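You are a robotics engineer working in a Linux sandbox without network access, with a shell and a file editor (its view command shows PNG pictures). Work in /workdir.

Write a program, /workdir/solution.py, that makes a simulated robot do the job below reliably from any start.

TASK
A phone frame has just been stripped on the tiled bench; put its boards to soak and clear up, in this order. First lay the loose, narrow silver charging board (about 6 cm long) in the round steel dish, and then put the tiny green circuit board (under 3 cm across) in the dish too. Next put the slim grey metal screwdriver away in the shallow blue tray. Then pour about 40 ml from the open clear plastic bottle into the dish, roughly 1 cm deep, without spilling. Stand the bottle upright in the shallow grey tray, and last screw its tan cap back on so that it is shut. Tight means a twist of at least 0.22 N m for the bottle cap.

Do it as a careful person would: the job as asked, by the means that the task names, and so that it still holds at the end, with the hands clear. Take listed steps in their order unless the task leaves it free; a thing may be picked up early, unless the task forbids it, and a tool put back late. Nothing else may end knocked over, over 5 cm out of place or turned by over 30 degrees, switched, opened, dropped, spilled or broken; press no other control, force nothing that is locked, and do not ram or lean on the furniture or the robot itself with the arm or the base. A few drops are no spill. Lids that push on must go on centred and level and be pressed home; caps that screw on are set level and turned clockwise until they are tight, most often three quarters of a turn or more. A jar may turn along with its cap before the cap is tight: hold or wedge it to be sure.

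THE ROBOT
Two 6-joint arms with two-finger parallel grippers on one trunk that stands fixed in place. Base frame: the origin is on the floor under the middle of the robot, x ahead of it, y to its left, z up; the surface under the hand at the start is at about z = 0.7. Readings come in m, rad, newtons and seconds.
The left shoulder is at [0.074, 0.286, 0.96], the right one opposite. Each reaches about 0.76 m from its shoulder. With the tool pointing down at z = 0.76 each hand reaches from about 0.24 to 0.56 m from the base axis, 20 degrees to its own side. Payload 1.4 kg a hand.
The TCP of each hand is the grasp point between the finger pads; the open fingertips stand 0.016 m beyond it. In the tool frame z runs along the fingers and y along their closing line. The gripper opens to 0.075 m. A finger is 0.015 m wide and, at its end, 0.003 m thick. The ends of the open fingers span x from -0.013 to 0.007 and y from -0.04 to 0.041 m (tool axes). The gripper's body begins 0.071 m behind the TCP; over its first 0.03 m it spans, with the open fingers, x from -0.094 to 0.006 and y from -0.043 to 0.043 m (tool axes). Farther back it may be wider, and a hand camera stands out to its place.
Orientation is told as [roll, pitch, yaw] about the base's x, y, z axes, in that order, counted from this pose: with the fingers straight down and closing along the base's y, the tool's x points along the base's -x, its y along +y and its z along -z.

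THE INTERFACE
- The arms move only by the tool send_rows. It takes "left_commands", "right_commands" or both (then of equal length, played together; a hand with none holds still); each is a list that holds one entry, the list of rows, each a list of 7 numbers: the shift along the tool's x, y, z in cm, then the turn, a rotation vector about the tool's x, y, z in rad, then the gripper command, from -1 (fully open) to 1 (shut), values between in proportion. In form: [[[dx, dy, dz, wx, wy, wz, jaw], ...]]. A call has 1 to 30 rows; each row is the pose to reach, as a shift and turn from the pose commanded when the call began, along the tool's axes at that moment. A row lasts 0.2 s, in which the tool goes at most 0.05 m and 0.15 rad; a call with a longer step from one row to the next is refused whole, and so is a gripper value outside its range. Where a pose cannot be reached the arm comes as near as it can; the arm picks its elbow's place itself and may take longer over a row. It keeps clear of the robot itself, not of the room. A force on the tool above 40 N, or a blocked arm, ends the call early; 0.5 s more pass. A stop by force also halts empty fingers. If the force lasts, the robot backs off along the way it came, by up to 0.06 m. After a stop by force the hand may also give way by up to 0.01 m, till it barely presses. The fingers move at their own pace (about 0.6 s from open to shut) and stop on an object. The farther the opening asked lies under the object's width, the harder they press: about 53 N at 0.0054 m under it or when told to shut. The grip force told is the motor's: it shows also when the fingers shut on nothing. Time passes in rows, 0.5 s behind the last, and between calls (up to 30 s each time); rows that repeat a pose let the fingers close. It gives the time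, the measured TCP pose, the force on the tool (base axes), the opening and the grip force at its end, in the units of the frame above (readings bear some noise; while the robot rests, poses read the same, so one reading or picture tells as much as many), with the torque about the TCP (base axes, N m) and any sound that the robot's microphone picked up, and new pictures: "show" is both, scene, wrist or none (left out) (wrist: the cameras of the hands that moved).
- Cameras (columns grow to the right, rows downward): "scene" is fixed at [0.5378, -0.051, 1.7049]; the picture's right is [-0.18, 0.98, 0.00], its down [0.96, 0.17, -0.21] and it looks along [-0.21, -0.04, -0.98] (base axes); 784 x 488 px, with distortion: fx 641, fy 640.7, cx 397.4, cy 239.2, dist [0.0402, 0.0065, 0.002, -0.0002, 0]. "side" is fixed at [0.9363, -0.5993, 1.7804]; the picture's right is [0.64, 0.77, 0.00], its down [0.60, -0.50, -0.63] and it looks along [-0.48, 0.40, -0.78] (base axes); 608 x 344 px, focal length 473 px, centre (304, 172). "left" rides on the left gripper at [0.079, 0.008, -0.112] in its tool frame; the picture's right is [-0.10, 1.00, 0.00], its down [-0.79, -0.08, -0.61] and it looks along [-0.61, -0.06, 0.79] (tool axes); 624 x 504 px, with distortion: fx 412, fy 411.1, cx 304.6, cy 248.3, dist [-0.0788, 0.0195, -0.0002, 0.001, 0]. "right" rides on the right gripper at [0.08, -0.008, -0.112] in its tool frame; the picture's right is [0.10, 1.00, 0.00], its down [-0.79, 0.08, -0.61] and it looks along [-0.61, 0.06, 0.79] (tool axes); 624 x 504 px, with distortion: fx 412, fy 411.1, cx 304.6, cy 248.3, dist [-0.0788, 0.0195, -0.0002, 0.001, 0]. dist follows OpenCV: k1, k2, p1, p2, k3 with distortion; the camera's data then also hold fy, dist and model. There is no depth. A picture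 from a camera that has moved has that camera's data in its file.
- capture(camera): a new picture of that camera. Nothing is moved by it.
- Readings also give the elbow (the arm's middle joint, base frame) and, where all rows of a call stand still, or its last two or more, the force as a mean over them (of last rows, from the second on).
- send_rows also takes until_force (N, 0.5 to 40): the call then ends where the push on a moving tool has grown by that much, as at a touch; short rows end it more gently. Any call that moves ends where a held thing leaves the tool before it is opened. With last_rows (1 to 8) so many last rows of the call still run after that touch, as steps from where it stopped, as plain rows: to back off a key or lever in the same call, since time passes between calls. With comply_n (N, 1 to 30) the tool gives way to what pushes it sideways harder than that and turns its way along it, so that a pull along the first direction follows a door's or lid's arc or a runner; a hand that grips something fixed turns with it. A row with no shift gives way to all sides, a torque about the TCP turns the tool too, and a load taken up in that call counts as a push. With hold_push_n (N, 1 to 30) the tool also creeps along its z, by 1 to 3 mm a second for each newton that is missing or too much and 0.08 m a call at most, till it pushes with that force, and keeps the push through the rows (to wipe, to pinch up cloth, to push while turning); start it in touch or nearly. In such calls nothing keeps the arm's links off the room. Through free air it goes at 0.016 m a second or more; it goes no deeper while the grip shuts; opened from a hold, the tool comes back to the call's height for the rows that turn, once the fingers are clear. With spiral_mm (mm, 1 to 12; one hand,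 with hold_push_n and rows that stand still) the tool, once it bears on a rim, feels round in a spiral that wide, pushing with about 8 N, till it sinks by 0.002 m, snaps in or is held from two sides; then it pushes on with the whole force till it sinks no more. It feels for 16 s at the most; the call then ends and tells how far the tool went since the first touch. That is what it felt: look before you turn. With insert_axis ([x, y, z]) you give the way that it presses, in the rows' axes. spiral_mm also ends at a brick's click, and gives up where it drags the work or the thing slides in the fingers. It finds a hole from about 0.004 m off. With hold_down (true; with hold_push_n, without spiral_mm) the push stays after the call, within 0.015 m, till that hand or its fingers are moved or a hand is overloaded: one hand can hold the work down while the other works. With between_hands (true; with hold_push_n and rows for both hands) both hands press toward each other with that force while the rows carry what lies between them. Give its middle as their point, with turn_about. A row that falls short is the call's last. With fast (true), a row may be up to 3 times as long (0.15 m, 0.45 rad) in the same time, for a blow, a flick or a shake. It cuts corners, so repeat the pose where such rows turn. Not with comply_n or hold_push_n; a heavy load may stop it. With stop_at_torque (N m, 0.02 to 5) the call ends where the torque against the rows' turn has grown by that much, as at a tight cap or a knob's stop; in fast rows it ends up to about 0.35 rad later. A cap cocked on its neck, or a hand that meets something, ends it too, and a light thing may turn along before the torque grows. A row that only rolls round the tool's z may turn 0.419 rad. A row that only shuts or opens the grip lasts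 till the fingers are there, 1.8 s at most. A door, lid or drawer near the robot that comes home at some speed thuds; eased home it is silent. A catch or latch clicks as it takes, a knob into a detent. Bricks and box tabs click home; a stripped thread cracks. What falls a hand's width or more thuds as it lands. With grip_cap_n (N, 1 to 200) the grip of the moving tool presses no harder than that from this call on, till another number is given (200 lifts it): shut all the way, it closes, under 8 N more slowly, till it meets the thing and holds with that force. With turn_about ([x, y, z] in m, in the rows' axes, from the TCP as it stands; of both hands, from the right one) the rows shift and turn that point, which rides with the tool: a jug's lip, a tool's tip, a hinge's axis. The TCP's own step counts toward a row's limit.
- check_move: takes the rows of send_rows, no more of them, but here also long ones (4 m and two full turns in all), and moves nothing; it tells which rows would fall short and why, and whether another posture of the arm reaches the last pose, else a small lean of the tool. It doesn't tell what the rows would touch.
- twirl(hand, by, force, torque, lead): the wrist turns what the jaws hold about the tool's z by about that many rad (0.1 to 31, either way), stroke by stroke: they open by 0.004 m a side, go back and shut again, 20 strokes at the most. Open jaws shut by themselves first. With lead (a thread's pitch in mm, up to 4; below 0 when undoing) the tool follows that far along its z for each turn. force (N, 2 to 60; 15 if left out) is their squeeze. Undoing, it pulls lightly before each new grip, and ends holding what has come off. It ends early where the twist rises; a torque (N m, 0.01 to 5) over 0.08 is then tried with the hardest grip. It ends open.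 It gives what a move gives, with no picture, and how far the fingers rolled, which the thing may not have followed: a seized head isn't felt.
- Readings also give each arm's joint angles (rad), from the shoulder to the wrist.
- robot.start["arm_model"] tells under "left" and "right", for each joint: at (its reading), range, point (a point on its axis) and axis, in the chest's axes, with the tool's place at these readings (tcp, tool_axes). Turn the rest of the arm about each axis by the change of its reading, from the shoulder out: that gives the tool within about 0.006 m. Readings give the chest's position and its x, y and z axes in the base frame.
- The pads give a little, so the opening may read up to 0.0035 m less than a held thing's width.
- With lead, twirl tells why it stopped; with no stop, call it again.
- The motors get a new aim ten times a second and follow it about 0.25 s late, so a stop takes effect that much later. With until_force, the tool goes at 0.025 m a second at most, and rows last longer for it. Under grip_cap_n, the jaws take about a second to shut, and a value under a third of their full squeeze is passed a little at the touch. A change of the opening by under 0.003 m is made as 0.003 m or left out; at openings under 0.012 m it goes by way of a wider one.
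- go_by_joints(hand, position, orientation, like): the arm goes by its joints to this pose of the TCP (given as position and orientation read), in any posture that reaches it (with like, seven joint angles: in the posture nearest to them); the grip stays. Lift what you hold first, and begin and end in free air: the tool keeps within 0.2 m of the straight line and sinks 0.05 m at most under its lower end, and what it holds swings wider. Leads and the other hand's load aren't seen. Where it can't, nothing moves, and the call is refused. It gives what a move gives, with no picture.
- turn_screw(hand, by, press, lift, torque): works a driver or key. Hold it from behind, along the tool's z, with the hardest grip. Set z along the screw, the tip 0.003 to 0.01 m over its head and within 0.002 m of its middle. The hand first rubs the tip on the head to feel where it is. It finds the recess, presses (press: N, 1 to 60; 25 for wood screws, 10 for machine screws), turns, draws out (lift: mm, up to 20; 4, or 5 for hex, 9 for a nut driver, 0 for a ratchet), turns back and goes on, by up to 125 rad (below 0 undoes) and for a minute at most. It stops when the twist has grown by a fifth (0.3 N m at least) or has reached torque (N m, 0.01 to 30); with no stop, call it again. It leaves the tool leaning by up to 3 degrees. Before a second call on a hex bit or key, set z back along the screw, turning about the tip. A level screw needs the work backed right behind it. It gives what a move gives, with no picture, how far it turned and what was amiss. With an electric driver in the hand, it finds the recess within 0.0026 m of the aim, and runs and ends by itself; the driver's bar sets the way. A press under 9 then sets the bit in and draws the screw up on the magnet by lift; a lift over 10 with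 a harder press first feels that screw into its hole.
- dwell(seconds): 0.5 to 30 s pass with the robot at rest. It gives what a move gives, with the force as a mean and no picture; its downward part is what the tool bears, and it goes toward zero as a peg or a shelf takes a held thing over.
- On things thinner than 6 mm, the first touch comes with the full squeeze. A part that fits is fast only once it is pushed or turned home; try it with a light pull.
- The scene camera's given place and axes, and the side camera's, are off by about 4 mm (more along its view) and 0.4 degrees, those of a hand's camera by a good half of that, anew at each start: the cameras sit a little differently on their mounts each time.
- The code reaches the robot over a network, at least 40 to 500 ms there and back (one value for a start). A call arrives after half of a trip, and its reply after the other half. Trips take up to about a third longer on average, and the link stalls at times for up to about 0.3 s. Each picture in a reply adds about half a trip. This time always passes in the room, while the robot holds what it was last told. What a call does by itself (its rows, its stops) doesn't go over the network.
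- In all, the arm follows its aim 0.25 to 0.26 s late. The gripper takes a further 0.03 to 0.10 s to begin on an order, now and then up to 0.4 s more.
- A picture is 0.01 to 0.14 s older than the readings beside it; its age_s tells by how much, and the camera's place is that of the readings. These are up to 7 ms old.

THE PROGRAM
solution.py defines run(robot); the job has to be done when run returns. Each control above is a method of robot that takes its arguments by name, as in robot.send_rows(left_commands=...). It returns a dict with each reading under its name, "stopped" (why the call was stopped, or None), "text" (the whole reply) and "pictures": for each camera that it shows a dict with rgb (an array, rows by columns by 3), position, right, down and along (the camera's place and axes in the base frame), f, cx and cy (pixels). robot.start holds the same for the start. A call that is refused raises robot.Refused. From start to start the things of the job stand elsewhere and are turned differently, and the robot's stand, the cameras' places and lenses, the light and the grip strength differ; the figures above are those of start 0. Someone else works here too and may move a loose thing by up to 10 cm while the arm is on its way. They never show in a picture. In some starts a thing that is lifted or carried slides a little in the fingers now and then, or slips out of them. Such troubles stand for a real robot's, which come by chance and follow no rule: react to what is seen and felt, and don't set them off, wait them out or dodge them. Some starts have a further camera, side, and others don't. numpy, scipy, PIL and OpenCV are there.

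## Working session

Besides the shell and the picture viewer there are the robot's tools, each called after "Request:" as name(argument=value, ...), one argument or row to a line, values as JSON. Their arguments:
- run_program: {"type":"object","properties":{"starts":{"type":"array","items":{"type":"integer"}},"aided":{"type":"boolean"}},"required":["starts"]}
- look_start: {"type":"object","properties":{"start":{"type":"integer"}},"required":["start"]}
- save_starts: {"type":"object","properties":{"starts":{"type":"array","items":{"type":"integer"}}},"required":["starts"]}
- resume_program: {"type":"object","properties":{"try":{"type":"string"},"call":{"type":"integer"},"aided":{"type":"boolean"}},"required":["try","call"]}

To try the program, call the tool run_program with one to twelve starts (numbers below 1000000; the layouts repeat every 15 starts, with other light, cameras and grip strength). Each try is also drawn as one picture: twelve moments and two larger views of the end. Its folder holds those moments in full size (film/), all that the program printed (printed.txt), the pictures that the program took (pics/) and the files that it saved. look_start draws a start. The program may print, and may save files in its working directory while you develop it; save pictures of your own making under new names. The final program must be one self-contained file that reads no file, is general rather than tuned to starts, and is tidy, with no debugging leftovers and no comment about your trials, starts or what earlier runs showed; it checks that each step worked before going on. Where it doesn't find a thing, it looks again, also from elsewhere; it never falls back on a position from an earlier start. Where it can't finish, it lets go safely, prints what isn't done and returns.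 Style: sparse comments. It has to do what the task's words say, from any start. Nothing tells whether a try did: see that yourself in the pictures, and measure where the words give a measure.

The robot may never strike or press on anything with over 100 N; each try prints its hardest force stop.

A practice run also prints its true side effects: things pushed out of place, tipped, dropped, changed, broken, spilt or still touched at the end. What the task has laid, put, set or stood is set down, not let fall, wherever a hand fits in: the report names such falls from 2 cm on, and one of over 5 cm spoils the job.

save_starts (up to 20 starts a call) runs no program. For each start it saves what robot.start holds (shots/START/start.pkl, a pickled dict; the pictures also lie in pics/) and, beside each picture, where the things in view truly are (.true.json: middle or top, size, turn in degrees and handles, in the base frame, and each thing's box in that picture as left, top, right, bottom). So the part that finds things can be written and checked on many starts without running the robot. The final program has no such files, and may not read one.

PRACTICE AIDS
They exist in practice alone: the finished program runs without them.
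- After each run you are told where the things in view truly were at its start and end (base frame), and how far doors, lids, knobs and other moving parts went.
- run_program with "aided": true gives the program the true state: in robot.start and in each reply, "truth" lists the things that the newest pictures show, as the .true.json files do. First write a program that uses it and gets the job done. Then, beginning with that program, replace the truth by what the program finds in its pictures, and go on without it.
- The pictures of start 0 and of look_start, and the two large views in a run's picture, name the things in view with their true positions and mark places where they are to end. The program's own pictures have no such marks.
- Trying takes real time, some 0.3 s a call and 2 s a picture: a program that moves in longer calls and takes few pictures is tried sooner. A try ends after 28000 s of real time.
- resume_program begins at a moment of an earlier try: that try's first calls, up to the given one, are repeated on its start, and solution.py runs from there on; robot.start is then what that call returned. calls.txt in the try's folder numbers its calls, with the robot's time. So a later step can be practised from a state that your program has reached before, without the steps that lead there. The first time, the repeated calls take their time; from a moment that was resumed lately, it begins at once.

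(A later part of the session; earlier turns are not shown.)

```bash
cd /workdir/dev; sed '/^#LOOKS/,/^#END/d' p_view.py; cat p_world.py
```

```text
def rounded(length, width, radius):
    arcs = np.linspace(0, np.pi / 2, 9) + np.arange(4)[:, None] * np.pi / 2
    corners = np.array([[1, 1], [-1, 1], [-1, -1], [1, -1]]) * [length / 2 - radius, width / 2 - radius]
    return (corners[:, None] + radius * heading(arcs)[..., :2]).reshape(-1, 2)


def disc(radius):
    return rounded(2 * radius, 2 * radius, radius)


def along(line, count):
    """Evenly spaced points of a polyline, and its directions there."""
    way = np.r_[0, np.cumsum(norm(np.diff(line, axis=0), axis=1) + 1e-9)]
    at = (np.arange(count) + 0.5) / count * way[-1]
    before, points, after = (np.column_stack([np.interp(at + d, way, c) for c in line.T]) for d in (-3e-4, 0, 3e-4))
    return points, (after - before) / norm(after - before, axis=1)[:, None]


class Shape:
    """An outline, the height at which it shows, and the turn after which it looks the same."""

    def __init__(self, outline, height, period, taper=None, tall=0.0, wall=0.0):
        self.outline, self.height, self.period = np.array(outline, float), height, rad(period)
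        self.taper, self.wall, self.top = taper, wall, max(height, tall)
        self.levels = np.array([0.1, 0.4, 0.7]) * tall if tall else [height]
        self.radius = norm(self.outline, axis=1).max()
        self.step = 0.003 if self.radius > 0.06 else 0.002 if tall else 0.0015
        self.half = int((self.radius + 0.016) / self.step)
        closed = np.c_[self.outline, np.zeros(len(self.outline))][np.r_[:len(self.outline), 0]]
        self.points, self.tangents = along(closed, int(np.clip(self.radius * 1600, 48, 100)))
        self.normals = np.cross(self.tangents, UP)

    @functools.cache
    def stamps(self, yaw):
        """Kernels that average over the outline's directions, its inside and its surroundings."""
        M, size = turn_about(UP, yaw)[:2].T, (2 * self.half + 1,) * 2
        rim, body = np.zeros(size, complex), np.zeros(size, np.uint8)
        cells = np.int32(np.round(self.points @ M / self.step + self.half))
        np.add.at(rim, tuple(cells.T), (self.normals @ M @ [1, 1j]) ** 2 / len(cells))
        cv2.fillPoly(body, [np.int32((self.outline @ M[:2] / self.step + self.half)[:, ::-1] * 16)], 1, shift=4)
        depth = (cv2.distanceTransform(body, cv2.DIST_L2, 5) - cv2.distanceTransform(1 - body, cv2.DIST_L2, 5)) * self.step
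        inside, around = depth > min(0.004, depth.max() / 3), (depth < -0.005) & (depth > -0.014)
        return [np.float32(kernel) for kernel in (rim.real, rim.imag, inside / inside.sum(), around / around.sum())]


CHIP = [(12.6, -12.3), (14.2, 5.9), (10.8, 11.5), (-8.2, 12.3), (-13.4, 4.3), (-14.2, -1.3), (-8.4, -1.5), (-7.4, -7.7), (0.6, -11.3)]
DRIVER = [(-49.5, -4.2), (17, -4.2), (21.5, -2.8), (30.5, -2.2), (30.5, -0.8), (49.5, -0.8)]
BOTTLE = np.array([(35.5, 0, 8), (35.5, 0, 104), (33.5, 0, 110), (27, 0, 120), (12.3, 0, 133), (12.3, 0, 156)]) / 1000
SHAPES = {
    "blue tray": Shape(rounded(0.1889, 0.1291, 0.012), 0.0234, 180, taper=0.0043, wall=0.007),
    "grey tray": Shape(rounded(0.1883, 0.1285, 0.012), 0.0234, 180, taper=0.0043, wall=0.007),
    "phone": Shape(rounded(0.1494, 0.0717, 0.0096), 0.0044, 180, taper=0),
    "dish": Shape(disc(0.0433), 0.0318, 0, wall=0.007),
    "can": Shape(disc(0.027), 0.02, 0, tall=0.14),
    "bottle": Shape(disc(0.0355), 0.02, 0, tall=0.156),
    "chip": Shape(np.array(CHIP) / 1000, 0.001, 360),
    "cap": Shape(disc(0.016), 0.022, 0),
    "charger": Shape(rounded(0.062, 0.016, 0.003), 0.002, 180),
    "screwdriver": Shape(np.array(DRIVER + [(x, -y) for x, y in DRIVER[::-1]]) / 1000, 0.004, 360),
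}


def ramp(value, low, high):
    return np.clip((value - low) / (high - low), 0, 1)


class View:
    """A picture as log brightness, blueness and greenness, with the pose of its camera."""

    MIX = np.array([[0.33, 0.34, 0.33], [-1, 0, 1], [-0.5, 1, -0.5]], np.float32)

    def __init__(self, picture):
        light = np.log(cv2.GaussianBlur(picture["rgb"].astype(np.float32), (0, 0), 0.7) + 10)
        self.image = light @ self.MIX.T
        self.free = np.ones(light.shape[:2], np.uint8)
        self.focus = np.array([picture["f"], picture.get("fy", picture["f"])])
        self.centre = np.array([picture["cx"], picture["cy"]])
        self.dist = np.array(picture.get("dist", np.zeros(5)))
        self.t = np.array(picture["position"], float)
        self.R = nearest_rotation(np.column_stack([picture["right"], picture["down"], picture["along"]]))
        self.given, self.arm, self.matches = (self.t, self.R), None, []
        self.noise, self.spread = np.zeros(6), np.repeat([0.005, rad(0.45)], 3)
        cv2.rectangle(self.free, (0, 0), self.free.shape[::-1], 0, 7)
        self.place()

    def tint(self):
        """The bench's blueness and greenness in this picture."""
        pixels = self.project(np.moveaxis(np.mgrid[0.25:0.7:0.005, -0.45:0.45:0.005, BENCH:BENCH + 0.1], 0, -1)[:, :, 0])
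        colours = self.sample(pixels)[self.shows(pixels)]
        colours = colours[colours[:, 1] <= np.percentile(colours[:, 1], 60)] if len(colours) else np.zeros((1, 3))
        return np.median(colours, 0) * np.float32([0, 1, 1])

    def place(self):
        self.t, self.R = self.given[0] + self.noise[:3], turn(self.noise[3:]) @ self.given[1]

    def project(self, points):
        c = (points - self.t) @ self.R
        x, y = np.moveaxis(np.clip(c[..., :2] / np.maximum(c[..., 2:], 1e-3), -1.3, 1.3), -1, 0)
        k1, k2, p1, p2, k3 = self.dist
        r = x * x + y * y
        scale = 1 + r * (k1 + r * (k2 + r * k3))
        bent = [x * scale + 2 * p1 * x * y + p2 * (r + 2 * x * x), y * scale + 2 * p2 * x * y + p1 * (r + 2 * y * y)]
        return np.stack(bent, -1) * self.focus + self.centre

    def shows(self, pixels):
        return map_coordinates(self.free, [pixels[..., 1], pixels[..., 0]], order=0) > 0

    def sample(self, pixels, image=None):
        u = pixels.astype(np.float32)
        image = self.image if image is None else image
        return cv2.remap(image, u[..., 0], u[..., 1], cv2.INTER_LINEAR, borderMode=cv2.BORDER_REPLICATE)

    def cover(self, mask, points, margin, value=0):
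        hull = cv2.convexHull(np.int32(np.round(self.project(points))))
        cv2.fillConvexPoly(mask, hull, value)
        return cv2.polylines(mask, [hull], True, 0, 2 * margin + 1)

    def slopes(self, points, shift):
        return (self.project(points + shift * 1e-4) - self.project(points)) / 1e-4

    def match(self, points, tangents, reach, polarity=None):
        """Which of the points have an edge within reach pixels, that edge's pixel, and its normal."""
        pixels, way = self.project(points), self.slopes(points, tangents)
        way /= norm(way, axis=1)[:, None] + 1e-9
        normals, steps = way[:, ::-1] * [1, -1], np.arange(-reach - 0.75, reach + 0.8, 0.25)
        lines = pixels[:, None] + steps[:, None] * normals[:, None]
        profile = sum(self.sample(lines + side * way[:, None]) for side in (-1.5, 0, 1.5)) / 3
        change = profile[:, 6:] - profile[:, :-6]
        strength = norm(change, axis=2) if polarity is None else change @ polarity
        peak = np.pad((strength[:, 1:-1] >= strength[:, 2:]) & (strength[:, 1:-1] >= strength[:, :-2]), [(0, 0), (1, 1)])
        strength = strength * peak
        best = (strength * np.exp(-0.5 * (steps[3:-3] / reach) ** 2)).argmax(1)
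        rows = np.arange(len(points))
        good = (strength[rows, best] > 0.03) & self.shows(pixels) & self.shows(lines[rows, best + 3])
        return good, lines[rows, best + 3][good], normals[good]

    def misfit(self, points, pixels, normals):
        """Distances to matched edges in pixels, and their change for a shift of the points."""
        gain = np.stack([(self.slopes(points, axis) * normals).sum(1) for axis in np.eye(3)], 1)
        return ((self.project(points) - pixels) * normals).sum(1), gain

    def without(self, things):
        """The usable pixels, less these things; a tray's floor stays."""
        free = self.free.copy()
        for thing in things:
            shape = thing.shape
            rims = [thing.carry(shape.points + UP * z) for z in (0, shape.top)]
            if ((np.vstack(rims) - self.t) @ self.R[:, 2]).min() < 0.01:
                continue
            clear = np.ones_like(free)
            self.cover(clear, np.vstack(rims), 3)
            if "tray" in thing.name:
                inner = [thing.carry(shape.points - shape.normals * 0.008 + UP * z) for z in (0, shape.top)]
                clear |= np.bitwise_and(*[self.cover(np.zeros_like(free), rim, 1, 1) for rim in inner])
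            free &= clear
        return free

    def cues(self, low, high, z, step, free):
        """Cue maps of the level plane at height z, rows along x and columns along y."""
        x, y = np.meshgrid(*(np.arange(a, b, step) for a, b in zip(low, high)), indexing="ij")
        pixels = self.project(np.dstack([x, y, np.full(x.shape, z)]))
        seen = self.sample(pixels, free) > 0
        if seen.sum() < 200:
            return None
        zoom = np.median(norm(np.diff(pixels, axis=1), axis=2)[seen[:, 1:]])
        plan = self.sample(pixels, cv2.GaussianBlur(self.image, (0, 0), max(zoom * 0.4, 0.1)))
        light, blue, green = np.moveaxis(plan - self.tint, 2, 0)
        slope = (cv2.Sobel(plan, -1, 0, 1) + 1j * cv2.Sobel(plan, -1, 1, 0)) / 8
        edge = slope[..., 0] ** 2 + 0.5 * slope[..., 1] ** 2 + slope[..., 2] ** 2
        grain = 9 * np.median(abs(edge[seen]))
        faint, sharp = (edge / (abs(edge) + max(min(grain, 0.03 ** 2), least ** 2)) for least in (0.014, 0.05))
        level = np.uint8(np.clip(np.where(seen, light, np.median(light[seen])) * 45, 0, 255))
        light = light - cv2.medianBlur(level, int(0.025 / step) * 2 + 1) / 45
        maps = dict(blue=ramp(blue, 0.6, 1.0), grey=ramp(blue, 0.05, 0.2) - ramp(blue, 0.6, 1.0), tan=ramp(-blue, 0, 0.12),
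                    green=ramp(green, 0.03, 0.14) * ramp(-blue, -0.6, -0.4), red=ramp(-green, 0.2, 0.4),
                    dark=ramp(-light, 0.08, 0.5), bright=ramp(light, 0.05, 0.3), busy=abs(faint), sharp=abs(sharp),
                    hidden=0 * light, edge=faint, hard=sharp)
        return {name: np.where(seen, m, name == "hidden") for name, m in maps.items()}, np.dstack([x, y])

    def scores(self, name, low, high, free):
        """For each place in the box, how well the thing fits there, and its pose."""
        shape, (bias, rim, inside, around) = SHAPES[name], LOOKS[name]
        pad, layers = shape.half * shape.step, 0
        for z in shape.levels:
            found = self.cues(np.subtract(low, pad), np.add(high, pad), BENCH + z, shape.step, free)
            if found is None:
                return np.array([-9.0]), np.zeros((1, 3))
            maps, places = found
            edge, *areas = (sum(weight * maps[cue] for cue, weight in cues.items()) + 0 * maps["busy"] for cues in (rim, inside, around))
            layers += np.float32([edge.real, edge.imag, *areas]) / len(shape.levels)
        best, yaws = np.full(places.shape[:2], -99.0), np.zeros(places.shape[:2])
        for yaw in np.linspace(0, shape.period, int(shape.period * shape.radius / shape.step / 2.6) + 1, endpoint=False):
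            score = sum(cv2.filter2D(layer, -1, kernel) for layer, kernel in zip(layers, shape.stamps(yaw)))
            yaws[score > best], best = yaw, np.maximum(score, best)
        core = np.s_[shape.half:-shape.half, shape.half:-shape.half]
        return best[core].ravel() + bias, np.dstack([places, yaws])[core].reshape(-1, 3)


FINGER_EDGE = np.array([[-32.5, -0.5, -25], [-5.9, -0.5, 12.5], [6.5, -0.5, 12.5], [6.5, 2, 12.5], [6.5, 6.6, -13.6], [6.5, 19.9, -45]]) / 1000
FINGER_BULK = np.vstack([FINGER_EDGE, [[-0.056, 0, -0.058], [0.0065, 0.024, -0.058]]])


def finger(points, side, width):
    return (points + [0, width / 2, 0]) * [1, side, 1]


class HandView(View):
    """A picture from a hand's camera, placed by the arm's calibration."""

    def __init__(self, picture, arm):
        self.q, self.play, self.width = arm.q, arm.play, arm.width
        super().__init__(picture)
        self.arm, self.spread = arm, np.repeat([0.0004, rad(0.06)], 3)
        self.place()
        for side in (-1, 1):
            self.cover(self.free, self.tcp + finger(FINGER_BULK, side, self.width) @ self.axes.T, 6)
        self.free[int(0.73 * len(self.free)):] = 0

    def place(self):
        arm = self.arm
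        if arm:
            p, R, A, P = arm.forward(self.q + arm.error(self.q, self.play))
            holder = R @ turn(arm.twist)
            eye, self.axes = holder @ arm.eye, turn(self.noise[3:]) @ holder
            self.t, self.R = p + eye + arm.shift + self.noise[:3], self.axes @ arm.lens
            self.tcp = self.t - self.axes @ arm.eye
            joints, zero = np.vstack([np.cross(A, p + eye - P).T, A.T]), np.zeros((3, 6))
            self.moves = np.hstack([joints - np.vstack([arm.home, zero]), joints * arm.load(self.q),
                                    np.vstack([np.cross(R.T, eye).T, R]), np.eye(6, 3)])


def prism(points, half, corner=0.0, wall=0.0):
    """Signed distance to a centred upright box with rounded corners, hollow if it has a wall."""
    corner = min(corner, *half[:2])
    x, y, z = np.moveaxis(abs(points) - half + [corner, corner, 0], -1, 0)
    side = np.hypot(np.maximum(x, 0), np.maximum(y, 0)) + np.minimum(np.maximum(x, y), 0) - corner
    side = abs(side + wall / 2) - wall / 2 if wall else side
    return np.hypot(np.maximum(side, 0), np.maximum(z, 0)) + np.minimum(np.maximum(side, z), 0)


def flanks(profile, eye):
    """The outline of an upright body of revolution as seen from eye, and its tangents."""
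    (r, _, z), (dr, _, dz) = (part.T for part in along(profile, 70))
    cos = (r - (z - eye[2]) * dr / dz) / np.hypot(*eye[:2])
    out, shown = heading(bearing(eye) + np.outer([-1, 1], np.arccos(cos.clip(-1, 1)))), abs(cos) < 0.8
    return [(out * a[:, None] + UP * b[:, None])[:, shown].reshape(-1, 3) for a, b in ((r, z), (dr, dz))]


class Thing:
    def __init__(self, name, pose, floor=BENCH):
        self.name, self.shape, self.pose, self.floor = name, SHAPES[name], np.array(pose, float), floor

    @property
    def foot(self):
        return np.r_[self.pose[:2], self.floor]

    def distance(self, points):
        shape = self.shape
        local = (points - self.foot) @ turn_about(UP, self.pose[2])
        return prism(local, [*shape.outline.max(0), shape.top], 0.01 if shape.period else shape.radius, shape.wall)

    def carry(self, points):
        return points @ turn_about(UP, self.pose[2]).T + self.foot

    def edge(self, eye):
        """The outline seen from eye, in the thing's own frame, and its tangents in the room."""
        shape, M = self.shape, turn_about(UP, self.pose[2])
        if self.name == "bottle":
            points, tangents = flanks(BOTTLE, eye - self.foot)
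            return points @ M, tangents
        points = shape.points + UP * shape.height
        if shape.taper is not None:
            wall = shape.normals - UP * shape.taper / shape.height
            faces = (((eye - self.foot) @ M - points) * wall).sum(1) > 0
            points = points - np.outer(faces, UP * shape.height) - faces[:, None] * shape.normals * shape.taper
        return points, shape.tangents @ M.T


def match_things(view, things, reach):
    view.matches = []
    for thing in things:
        points, tangents = thing.edge(view.t)
        good, pixels, normals = view.match(thing.carry(points), tangents, reach)
        if good.sum() >= 12:
            view.matches.append((thing, points[good], pixels, normals))


def agreement(view):
    """How many matched edge points of the view the model explains, and their share."""
    misses = [view.misfit(thing.carry(points), *seen)[0] for thing, points, *seen in view.matches]
    close = abs(np.concatenate(misses + [[9]])) < 1
    return close.sum(), close.mean()


def fit_mount(arm, views):
    """Move the hand's camera till the fingers lie where its pictures show them."""
    view = views[0]
    own, view.image, view.free = (view.image, view.free), np.mean([v.image for v in views], 0), np.ones_like(view.free)
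    edges = [along(finger(FINGER_EDGE, side, view.width)[::side], 50) for side in (-1, 1)]
    points, tangents = (np.vstack(part) @ view.axes.T for part in zip(*edges))
    for reach in (16, 12, 8, 5, 3, 3):
        good, pixels, normals = view.match(view.tcp + points, tangents, reach, np.array([1.0, 0, 0]))
        miss, gain = view.misfit(view.tcp + points[good], pixels, normals)
        weight = 1 / np.hypot(miss, reach / 4)
        arm.eye = arm.eye + np.linalg.lstsq(gain * weight[:, None], miss * weight, rcond=None)[0] @ view.axes
        view.place()
    view.image, view.free = own


def aim_roughly(view, things, span):
    """Turn the view's camera, by up to span, so that the things' outlines fall on edges."""
    edges = [thing.edge(view.t) for thing in things]
    points = np.vstack([thing.carry(edge[0]) for thing, edge in zip(things, edges)])
    way = view.slopes(points, np.vstack([edge[1] for edge in edges])) @ [1, 1j]
    slope = cv2.Sobel(view.image, -1, 1, 0) + 1j * cv2.Sobel(view.image, -1, 0, 1)
    edge = (slope ** 2).sum(2)
    edge = edge / (abs(edge) + max(25 * np.median(abs(edge)), 0.03)) * view.free
    edge = cv2.GaussianBlur(np.float32(np.dstack([edge.real, edge.imag])), (0, 0), 2.5)
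    edge[[0, -1]], edge[:, [0, -1]] = 0, 0
    facing, best = -np.conj(way / (abs(way) + 1e-9)) ** 2, (-np.inf, None)
    tilts = np.array(list(itertools.product(np.arange(-span, span, rad(0.35)), repeat=2)))
    for roll in np.arange(-span, span + 1e-3, rad(1)):
        rolled = view.t + (points - view.t) @ turn(view.R[:, 2] * roll)
        flow = [view.slopes(rolled, np.cross(rolled - view.t, axis)) for axis in view.R.T[:2]]
        found = view.sample(view.project(rolled) + np.tensordot(tilts, flow, 1), edge)
        fit = found[..., 0] @ facing.real - found[..., 1] @ facing.imag
        best = max(best, (fit.max(), tuple(view.R @ [*tilts[fit.argmax()], roll])))
    view.noise[3:] += best[1]
    view.place()


def adjust(views, things, arms=(), scale=0.5, rounds=3):
    """Fit the things' poses, the arms' faults and each view's own error to the matched edges."""
    blocks = [(thing, thing.pose, thing.pose.copy(), np.array([0.02, 0.02, 0.3])) for thing in things]
    blocks += [(arm, arm.faults, arm.USUAL_FAULTS, arm.FAULT_SPREAD) for arm in arms] + [(view, view.noise, 0, view.spread) for view in views]
    ends = np.cumsum([len(block[1]) for block in blocks])
    columns = {id(block[0]): np.arange(end - len(block[1]), end) for block, end in zip(blocks, ends)}
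    for _ in range(rounds):
        pull = np.concatenate([spread ** -2.0 for *_, spread in blocks])
        for view in views:
            pull[columns[id(view)]] /= 1 + np.mean((view.noise / view.spread) ** 2) / 4
        H, g = np.diag(pull), pull * np.concatenate([value - mean for _, value, mean, _ in blocks])
        for view in views:
            for thing, points, pixels, normals in view.matches:
                points = thing.carry(points)
                miss, gain = view.misfit(points, pixels, normals)
                camera = -np.hstack([gain, np.cross(points - view.t, gain)])
                parts = [(view, camera), (thing, np.c_[gain[:, :2], np.cross(points - thing.foot, gain)[:, 2]])]
                parts += [(view.arm, camera @ view.moves)] if view.arm else []
                at, J = (np.hstack(part) for part in zip(*[(columns[id(owner)], J) for owner, J in parts if id(owner) in columns]))
                weight = 0.25 / (scale ** 2 + miss ** 2)
                H[np.ix_(at, at)] += J.T @ (J * weight[:, None])
                g[at] += J.T @ (weight * miss)
        step = np.linalg.solve(H, -g)
        for owner, value, *_ in blocks:
            value += step[columns[id(owner)]]
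        for view in views:
            view.place()
    return H
```

```bash
cd /workdir/dev; cat p_plan.py p_eyes.py p_job.py
```

```text
@functools.cache
def hand_balls(width):
    """Balls (x, y, z, radius) that cover the hand, in the tool's frame."""
    balls = [(0.079, 0, -0.112, 0.027), (0.035, 0, -0.125, 0.025)] + [(-0.044, 0, z, 0.04) for z in (-0.13, -0.18, -0.23)]
    balls += [(x, y, -0.083, 0.017) for x in np.linspace(-0.083, -0.005, 4) for y in np.linspace(-0.045, 0.045, 4)]
    for z, r in ((0.0145, 0.0015), (0.005, 0.002), (-0.005, 0.003), (-0.016, 0.004), (-0.03, 0.007), (-0.048, 0.01)):
        spine = np.linspace(0.76 * z - 0.016 + r, 0.0065 - r, 3)
        balls += [(x, side * (width / 2 + r), z, r) for x in spine for side in (-1, 1)]
    return np.array(balls)


def balls_of(arm):
    return np.vstack([hand_balls(round(arm.width, 3)), *([arm.hold.balls] if arm.hold else [])])


class Hold:
    """A thing in the hand, with its frame given in the tool's."""

    def __init__(self, thing, p, R):
        self.name, shape = thing.name, thing.shape
        self.foot, self.axes = (thing.foot - p) @ R, R.T @ turn_about(UP, thing.pose[2])
        rings = np.vstack([shape.points[::4] + UP * z for z in np.linspace(0, shape.top, int(shape.top / 0.025) + 1)])
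        self.balls = np.c_[self.foot + rings @ self.axes.T, np.zeros(len(rings))]

    def tool(self, foot, axes):
        R = axes @ self.axes.T
        return foot - R @ self.foot, R


# Centre, half size and corner radius: the robot's crossbar and shoulders, and the bounds of its work space.
KEEP_OUT = [((0, 0, 0.826), (0.162, 0.6, 0.02), 0), ((0.06, 0.3, 0.9), (0.06, 0.06, 0.1), 0.06),
            ((0.06, -0.3, 0.9), (0.06, 0.06, 0.1), 0.06), ((1.15, 0, 1.23), (0.5, 1, 0.3), 0), ((0.5, 1.03, 1), (1, 0.5, 1), 0)]
HOVER = UP * 0.05
GAZE = np.array([-0.37, 0, 0.93])


class Room:
    """Where the things are, and how the arms get round them."""

    def __init__(self, robot):
        self.robot, self.arms = robot, [Arm(robot, hand) for hand in HANDS]
        self.things, self.parked, self.claims, self.berth = {}, set(), {}, 0.04
        self.random = np.random.default_rng(0)

    def other(self, arm):
        return self.arms[arm is self.arms[0]]

    def distance_to(self, arm, points):
        """How far the points are from the arm, its hand and its load, wherever it is or is about to be."""
        q, balls = np.vstack([arm.q, *self.claims.get(arm, [])]), balls_of(arm)
        p, R, _, P = arm.forward(q + arm.error(q))
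        links = np.linspace(P[:, 1:4], P[:, 2:5], 8, axis=1).reshape(len(q), -1, 3)
        centres = np.hstack([p[:, None] + balls[:, :3] @ flip(R), links]).reshape(-1, 3) + arm.shift
        gaps, nearest = KDTree(centres).query(points)
        return gaps - np.tile(np.r_[balls[:, 3], [0.04] * links.shape[1]], len(q))[nearest]

    def clearance(self, arm, p, R, balls, skip=(), sink=0.0):
        """The least gap between the balls and anything; fingers and load may come nearer to the bench by sink."""
        centres, radii = p[..., None, :] + balls[:, :3] @ flip(R), balls[:, 3]
        gaps = [centres[..., 2] - BENCH + sink * (radii < 0.012)]
        gaps += [prism(centres - centre, half, corner) for centre, half, corner in KEEP_OUT]
        gaps += [thing.distance(centres) for name, thing in self.things.items() if name not in skip]
        if self.other(arm) not in self.parked:
            gaps.append(self.distance_to(self.other(arm), centres) - 0.015)
        return (np.min(gaps, 0) - radii).min(-1)

    def strain(self, arm, p, R, balls, skip=(), shifts=(0 * HOVER, HOVER / 2, HOVER)):
        """A cost for each pose and its shifts that grows without bound near a joint's limit or an obstacle."""
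        margin = np.min([arm.reach(p + shift, R)[1] for shift in shifts], 0) - 0.02
        live, gap = margin > 0, np.zeros(len(p))
        gap[live] = np.min([self.clearance(arm, (p + shift)[live], R[live], balls, skip, 0.03) for shift in shifts], 0)
        return np.where(gap > 0, 0.04 / (abs(margin) + 0.01) + 0.004 / (abs(gap) + 0.0005), np.inf)

    def route(self, arm, goal, skip=()):
        """Two waypoints that lead clear of everything; a load stays low and near upright."""
        balls, best = balls_of(arm), np.linspace(arm.q, goal, 4)
        for spread in (0, 0.15, 0.4, 0.25, 0.1, *[0.8, 0.4, 0.2, 0.1, 0.05] * 3):
            noise = self.random.normal(size=(50 if spread else 1, 4, 6)) * np.array([[0], [1], [1], [0]])
            ways = best + noise * np.linspace(0, spread, len(noise))[:, None, None]
            q = np.linspace(ways[:, :-1], ways[:, 1:], 12, axis=2).reshape(len(ways), -1, 6)
            p, R = arm.pose(q)
            gap = self.clearance(arm, p, R, balls, skip)
            wanted = np.min([gap[:, [end]] + 0.3 * norm(p - p[:, [end]], axis=2) for end in (0, -1)], 0).clip(max=self.berth)
            lack = np.maximum(wanted - gap, 0).max(1) + np.maximum(min(0.04, arm.slack(best).min()) - arm.slack(ways).min(1), 0)
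            cost = 200 * lack + norm(np.diff(ways, axis=1), axis=2).sum(1)
            if arm.hold:
                upright = (R @ arm.hold.axes)[..., 2, 2]
                cost += 10 * p[..., 2].mean(1) + 20 * np.maximum(upright[:, [0, -1]].min(1) - 0.1 - upright.min(1), 0)
            best, lack = ways[cost.argmin()], lack[cost.argmin()]
            if lack < 0.001 and spread < 0.2:
                break
        if lack > self.berth / 2:
            raise Trouble(f"there is no clear way for the {arm.hand} arm")
        return best[1:]

    def go(self, arm, p, R, skip=()):
        if not self.claims:
            self.park([self.other(arm)])
        self.parked.discard(arm)
        arm.glide(self.route(arm, arm.solve(p, R), skip), 0.6 if arm.hold else 1)

    def park(self, arms):
        self.claims = {}
        for arm in arms:
            if arm not in self.parked:
                p = arm.base + [0.19, 0.1 * np.sign(arm.base[1]), 1]
                arm.glide(self.route(arm, arm.solve(p, tool_axes(0.0))), 0.6 if arm.hold else 1)
                self.parked.add(arm)

    def lookouts(self, arm, points, nearest=0.2):
        """Random clear poses of the hand, and which of the points its camera sees from each."""
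        aims, spread = self.random.choice(points, 1500), self.random.uniform
        yaw, (roll, side, lean) = bearing(aims - arm.base), rad(spread([-90, -20, -25], [90, 20, 55], (len(aims), 3))).T
        R = turn(heading(yaw) * side[:, None]) @ turn(heading(yaw - np.pi / 2) * lean[:, None]) @ tool_axes(yaw + roll)
        p = aims - R @ arm.eye - R @ GAZE * spread(nearest, 0.38, (len(aims), 1))
        good = (arm.reach(p, R)[1] > 0.12) & (self.clearance(arm, p, R, hand_balls(FULL_OPENING)) > self.berth + 0.01)
        p, R = p[good], R[good]
        x, y, z = np.moveaxis((points - (p + R @ arm.eye)[:, None]) @ R @ arm.lens, 2, 0)
        return p, R, (abs(x) < 0.65 * z) & (y > -0.52 * z) & (y < 0.12 * z) & (z < 0.45)


LANDMARKS = ("blue tray", "grey tray", "phone", "dish")
AREA = np.array([[0.17, -0.48], [0.78, 0.5]])


def refine(view, thing, reaches):
    """Slide the thing till its outline lies on the view's edges."""
    spread, view.spread = view.spread, view.spread * 1e-3
    noise, given, arm = view.noise.copy(), view.given, view.arm
    view.given, view.arm, view.noise[:] = (view.t, view.R), None, 0
    for reach in reaches:
        match_things(view, [thing], reach)
        adjust([view], [thing], scale=reach / 5)
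    view.spread, view.given, view.arm, view.noise[:] = spread, given, arm, noise
    return thing


class Eyes(Room):
    """Finds the things, and learns from them how the arms truly stand."""

    def __init__(self, robot):
        super().__init__(robot)
        self.scene, self.finished, self.mistakes = None, set(), []

    def shoot(self, arm):
        return HandView(self.robot.capture(camera=arm.hand)["pictures"][arm.hand], arm)

    def overhead(self):
        view = View(self.robot.capture(camera="scene")["pictures"]["scene"])
        view.noise[:] = self.scene.noise if self.scene else 0
        view.place()
        return view

    def detect(self, view, name, near=None, span=0.03):
        """The thing at its best fit in the view, near a place or anywhere; None if nothing fits."""
        low, high = AREA if near is None else near[:2] + np.array([[-span], [span]])
        larger = [self.things[other] for other in itertools.takewhile(name.__ne__, SHAPES) if other in self.things]
        scores, poses = view.scores(name, low, high, view.without(larger))
        for other, place in self.mistakes:
            scores[(other == name) & (view.arm is None) & (norm(poses[:, :2] - place, axis=1) < 0.02)] = -9
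        return Thing(name, poses[scores.argmax()]) if scores.max() > -0.3 else None

    def survey(self):
        """Clear the overhead camera's sight and bring all things' places up to date."""
        self.park(self.arms)
        view = self.overhead()
        for name in SHAPES:
            if name in self.finished or any(arm.hold and arm.hold.name == name for arm in self.arms):
                continue
            old = self.things.pop(name, None)
            new = old and self.detect(view, name, old.foot, 0.012) or self.detect(view, name)
            if new and name in LANDMARKS:
                refine(view, new, (4, 3, 2))
            if new:
                self.things[name] = old if old and norm(new.foot - old.foot) < 0.004 else new
        self.scene = self.scene or view

    def calibrate(self):
        """Picture the large things from very different postures and fit each arm's faults to them."""
        marks = [self.things[name] for name in LANDMARKS if name in self.things]
        if len(marks) < 2:
            raise Trouble("too few things are in sight to check the arms against")
        points, views = np.vstack([mark.carry(mark.shape.points) for mark in marks]), [self.scene]
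        match_things(self.scene, marks, 2.5)
        for arm in self.arms:
            self.berth, own = 0.04, []
            self.park([self.other(arm)])
            for count in range(12):
                p, R, seen = self.lookouts(arm, points, 0.3 if len(own) < 3 else 0.18)
                q = arm.reach(p, R)[0]
                novelty = np.min([norm((q - view.q) * [1.5, 1.5, 1.5, 1, 1, 0.6], axis=1) for view in own] or [1], 0)
                k = (novelty * np.minimum(seen.sum(1), 110 if own else 400)).argmax()
                self.go(arm, p[k], R[k])
                view = self.shoot(arm)
                if len(own) in (0, 4):
                    fit_mount(arm, [view, *own])
                if self.register(view, marks, rad(3 if own else 8)):
                    own.append(view)
                    for slack in (10, 0.1):
                        view.spread = view.spread * slack
                        adjust(views + own, marks, self.arms, scale=1 if slack > 1 else 0.5)
                self.berth = 0.04 if len(own) < 3 else 0.02
                if len(own) == 8:
                    break
            if len(own) < 5:
                raise Trouble(f"the {arm.hand} hand's camera does not agree with the overhead one")
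            views += own
            for _ in range(2):
                for view in views:
                    match_things(view, marks, 2.5)
                adjust(views, marks, self.arms)
        self.berth = 0.015

    @staticmethod
    def register(view, marks, span):
        aim_roughly(view, marks, span)
        spread, view.spread = view.spread, np.repeat([0.015, 0.06], 3)
        for reach in (12, 8, 5, 3):
            match_things(view, marks, reach)
            adjust([view], [], scale=reach / 5)
        view.spread, (count, share) = spread, agreement(view)
        return count > 40 and share > 0.5

    def look(self, arm, name):
        """Find a thing again from close by, as the hand sees it."""
        view, old = self.shoot(arm), self.things.pop(name)
        new = self.detect(view, name, old.foot) or self.detect(view, name, old.foot, 0.13)
        if not new:
            self.mistakes.append((name, old.pose[:2]))
            raise Trouble(f"the {name} is not where it was seen")
        self.things[name] = refine(view, new, (6, 4, 2.5))
        return self.things[name]


# For each thing: the opening to come with, and places to pinch it (x, y, heading in degrees, width).
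GRIPS = {"charger": (0.034, [(0, 0, 0, 0.016)]),
         "chip": (0.045, [(0.003, 0, -3.5, 0.0235), (0, 0.001, 84, 0.0277)]),
         "screwdriver": (0.028, [(-0.002, 0, 0, 0.008)]),
         "cap": (0.054, [(0, 0, angle, 0.032) for angle in range(0, 180, 20)])}
FLOORS = {"dish": 0.004, "blue tray": 0.002, "grey tray": 0.002}


class Tidier(Eyes):
    """Carries small things to where they belong."""

    def places(self, name, home):
        """Foot, yaw and cost of each way to lay the thing in its home."""
        box = self.things[home]
        if home == "bottle":
            yaw = rad(np.arange(0, 360, 20))
            return box.foot + UP * (box.shape.top + 0.003), yaw, 0 * yaw
        x, y, yaw = grid(*([np.linspace(-0.03, 0.03, 3)] * 2 if home != "dish" else [[0], [0]]), rad(np.arange(0, 360, 10)))
        lift = FLOORS[home] + (0.007 if name == "chip" else 0.0015)
        return box.carry(np.c_[x, y, 0 * x + lift]), yaw, 10 * np.hypot(x, y)

    def waysides(self, home):
        """Free spots among the things, from which the arm nearer to the home could take over."""
        things, goal = list(self.things.values()), self.things[home].foot
        feet = self.random.dirichlet([0.3] * len(things), 400) @ [thing.foot for thing in things]
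        feet = feet[np.all([norm(feet - thing.foot, axis=1) > thing.shape.radius + 0.03 for thing in things], 0)][:40]
        spot, yaw = grid(range(len(feet)), rad(np.arange(0, 360, 20)))
        base = min((arm.base + UP * BENCH for arm in self.arms), key=lambda base: norm(base - goal))
        way = feet[spot] - base
        return feet[spot] + UP * 0.0015, yaw, 10 * abs(norm(way, axis=1) - norm(goal - base)) + abs(np.sin(yaw - bearing(way)))

    def choose_place(self, arm, hold, width, feet, yaw, cost):
        p, R = hold.tool(feet, turn_about(UP, yaw))
        cost = cost + self.strain(arm, p, R, np.vstack([hand_balls(round(width + 0.009, 3)), hold.balls]), [hold.name])
        cost = cost + 0.1 * norm(arm.reach(p, R)[0] - arm.q, axis=1)
        return cost.min(), p[cost.argmin()], R[cost.argmin()]

    def choose_grip(self, thing, places, leans=range(-32, 44, 4)):
        """The arm, tool pose and width of the easiest pinch from which one of the places is in reach."""
        opening, grips = GRIPS[thing.name]
        kind, half_turn, lean = grid(range(len(grips)), [0, np.pi], rad(leans))
        x, y, angle, width = np.array(grips)[kind].T
        R = tool_axes(thing.pose[2] + rad(angle) + half_turn, lean)
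        tips = np.c_[np.clip(0.0015 + 0.02 * lean, -0.003, 0.005), 0 * x, 0 * x + 0.016]
        p, least, best = thing.carry(np.c_[x, y, 0 * x]) - (R @ tips[..., None])[..., 0], np.inf, None
        for arm in self.arms:
            cost = self.strain(arm, p, R, hand_balls(opening), [thing.name]) + 4 * lean ** 2
            cost += 0.3 * norm(arm.reach(p + HOVER, R)[0] - arm.q, axis=1)
            for k in np.argsort(cost):
                if cost[k] < least:
                    total = cost[k] + self.choose_place(arm, Hold(thing, p[k], R[k]), width[k], *places)[0]
                    least, best = (total, (arm, p[k], R[k], width[k])) if total < least else (least, best)
        return best

    def pick(self, name, home):
        for looks in range(5):
            thing = self.things[name]
            grip = self.choose_grip(thing, self.places(name, home), *[[0]] * (name == "cap"))
            grip = grip or self.choose_grip(thing, self.waysides(home))
            if not grip:
                raise Trouble(f"no hand can get at the {name}")
            arm, p, R, width = grip
            here, frame = arm.pose()
            if looks and norm(here - p - HOVER) < 0.012 and norm(rotvec(frame @ R.T)) < 0.25:
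                break
            arm.jaw = 1 - 2 * GRIPS[name][0] / FULL_OPENING
            self.go(arm, p + HOVER, R)
            self.look(arm, name)
        else:
            raise Trouble(f"the {name} does not hold still")
        arm.line(p + UP * 0.008, R, step=0.012)
        arm.settle(p + UP * 0.008, R)
        arm.line(p, R, step=0.002, push=6)
        arm.grip(0, rows=4, grip_cap_n=15)
        arm.hold = Hold(self.things.pop(name), p, R)
        arm.line(p + HOVER, R, step=0.006)
        if not -0.005 < arm.width - width < 0.003:
            raise Trouble(f"the {name} is not held squarely")
        return arm

    def put(self, arm, home):
        name = arm.hold.name
        for looks in range(5):
            cost, p, R = self.choose_place(arm, arm.hold, arm.width, *self.places(name, home))
            arrived = np.isfinite(cost)
            if not arrived:
                cost, p, R = self.choose_place(arm, arm.hold, arm.width, *self.waysides(home))
            if not np.isfinite(cost):
                raise Trouble(f"there is no place in reach for the {name}")
            here, frame = arm.pose()
            if looks and norm(here - p - HOVER) < 0.012 and norm(rotvec(frame @ R.T)) < 0.25:
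                break
            self.go(arm, p + HOVER, R)
            if arrived:
                self.look(arm, home)
        arm.line(p + UP * 0.03, R, step=0.008)
        arm.settle(p + UP * 0.03, R)
        arm.line(p, R, step=0.005)
        arm.grip(max(arm.width + 0.011, 0.018))
        arm.hold = None
        arm.line(p + HOVER, R, step=0.008)
        return arrived

    def recover(self):
        """After a mishap: let empty fingers open, and rise clear."""
        for arm in self.arms:
            if arm not in self.parked:
                if not arm.hold or arm.width < 0.003:
                    arm.hold = None
                    arm.grip(min(arm.width + 0.012, FULL_OPENING))
                p, R = arm.pose()
                if p[2] < BENCH + 0.06:
                    arm.line(p + HOVER, R, step=0.01)

    def stow(self, name, home):
        for _ in range(8):
            try:
                holder = next((arm for arm in self.arms if arm.hold), None)
                self.need(*[home] if holder else [home, name])
                if self.put(holder or self.pick(name, home), home):
                    self.finished.add(name)
                    return
            except Trouble as trouble:
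                print(f"Trying again: {trouble}.")
                self.recover()
        raise Trouble(f"the {name} would not go into the {home}")

    def need(self, *names):
        self.survey()
        for name in names:
            if name not in self.things:
                raise Trouble(f"the {name} is not to be seen")
```

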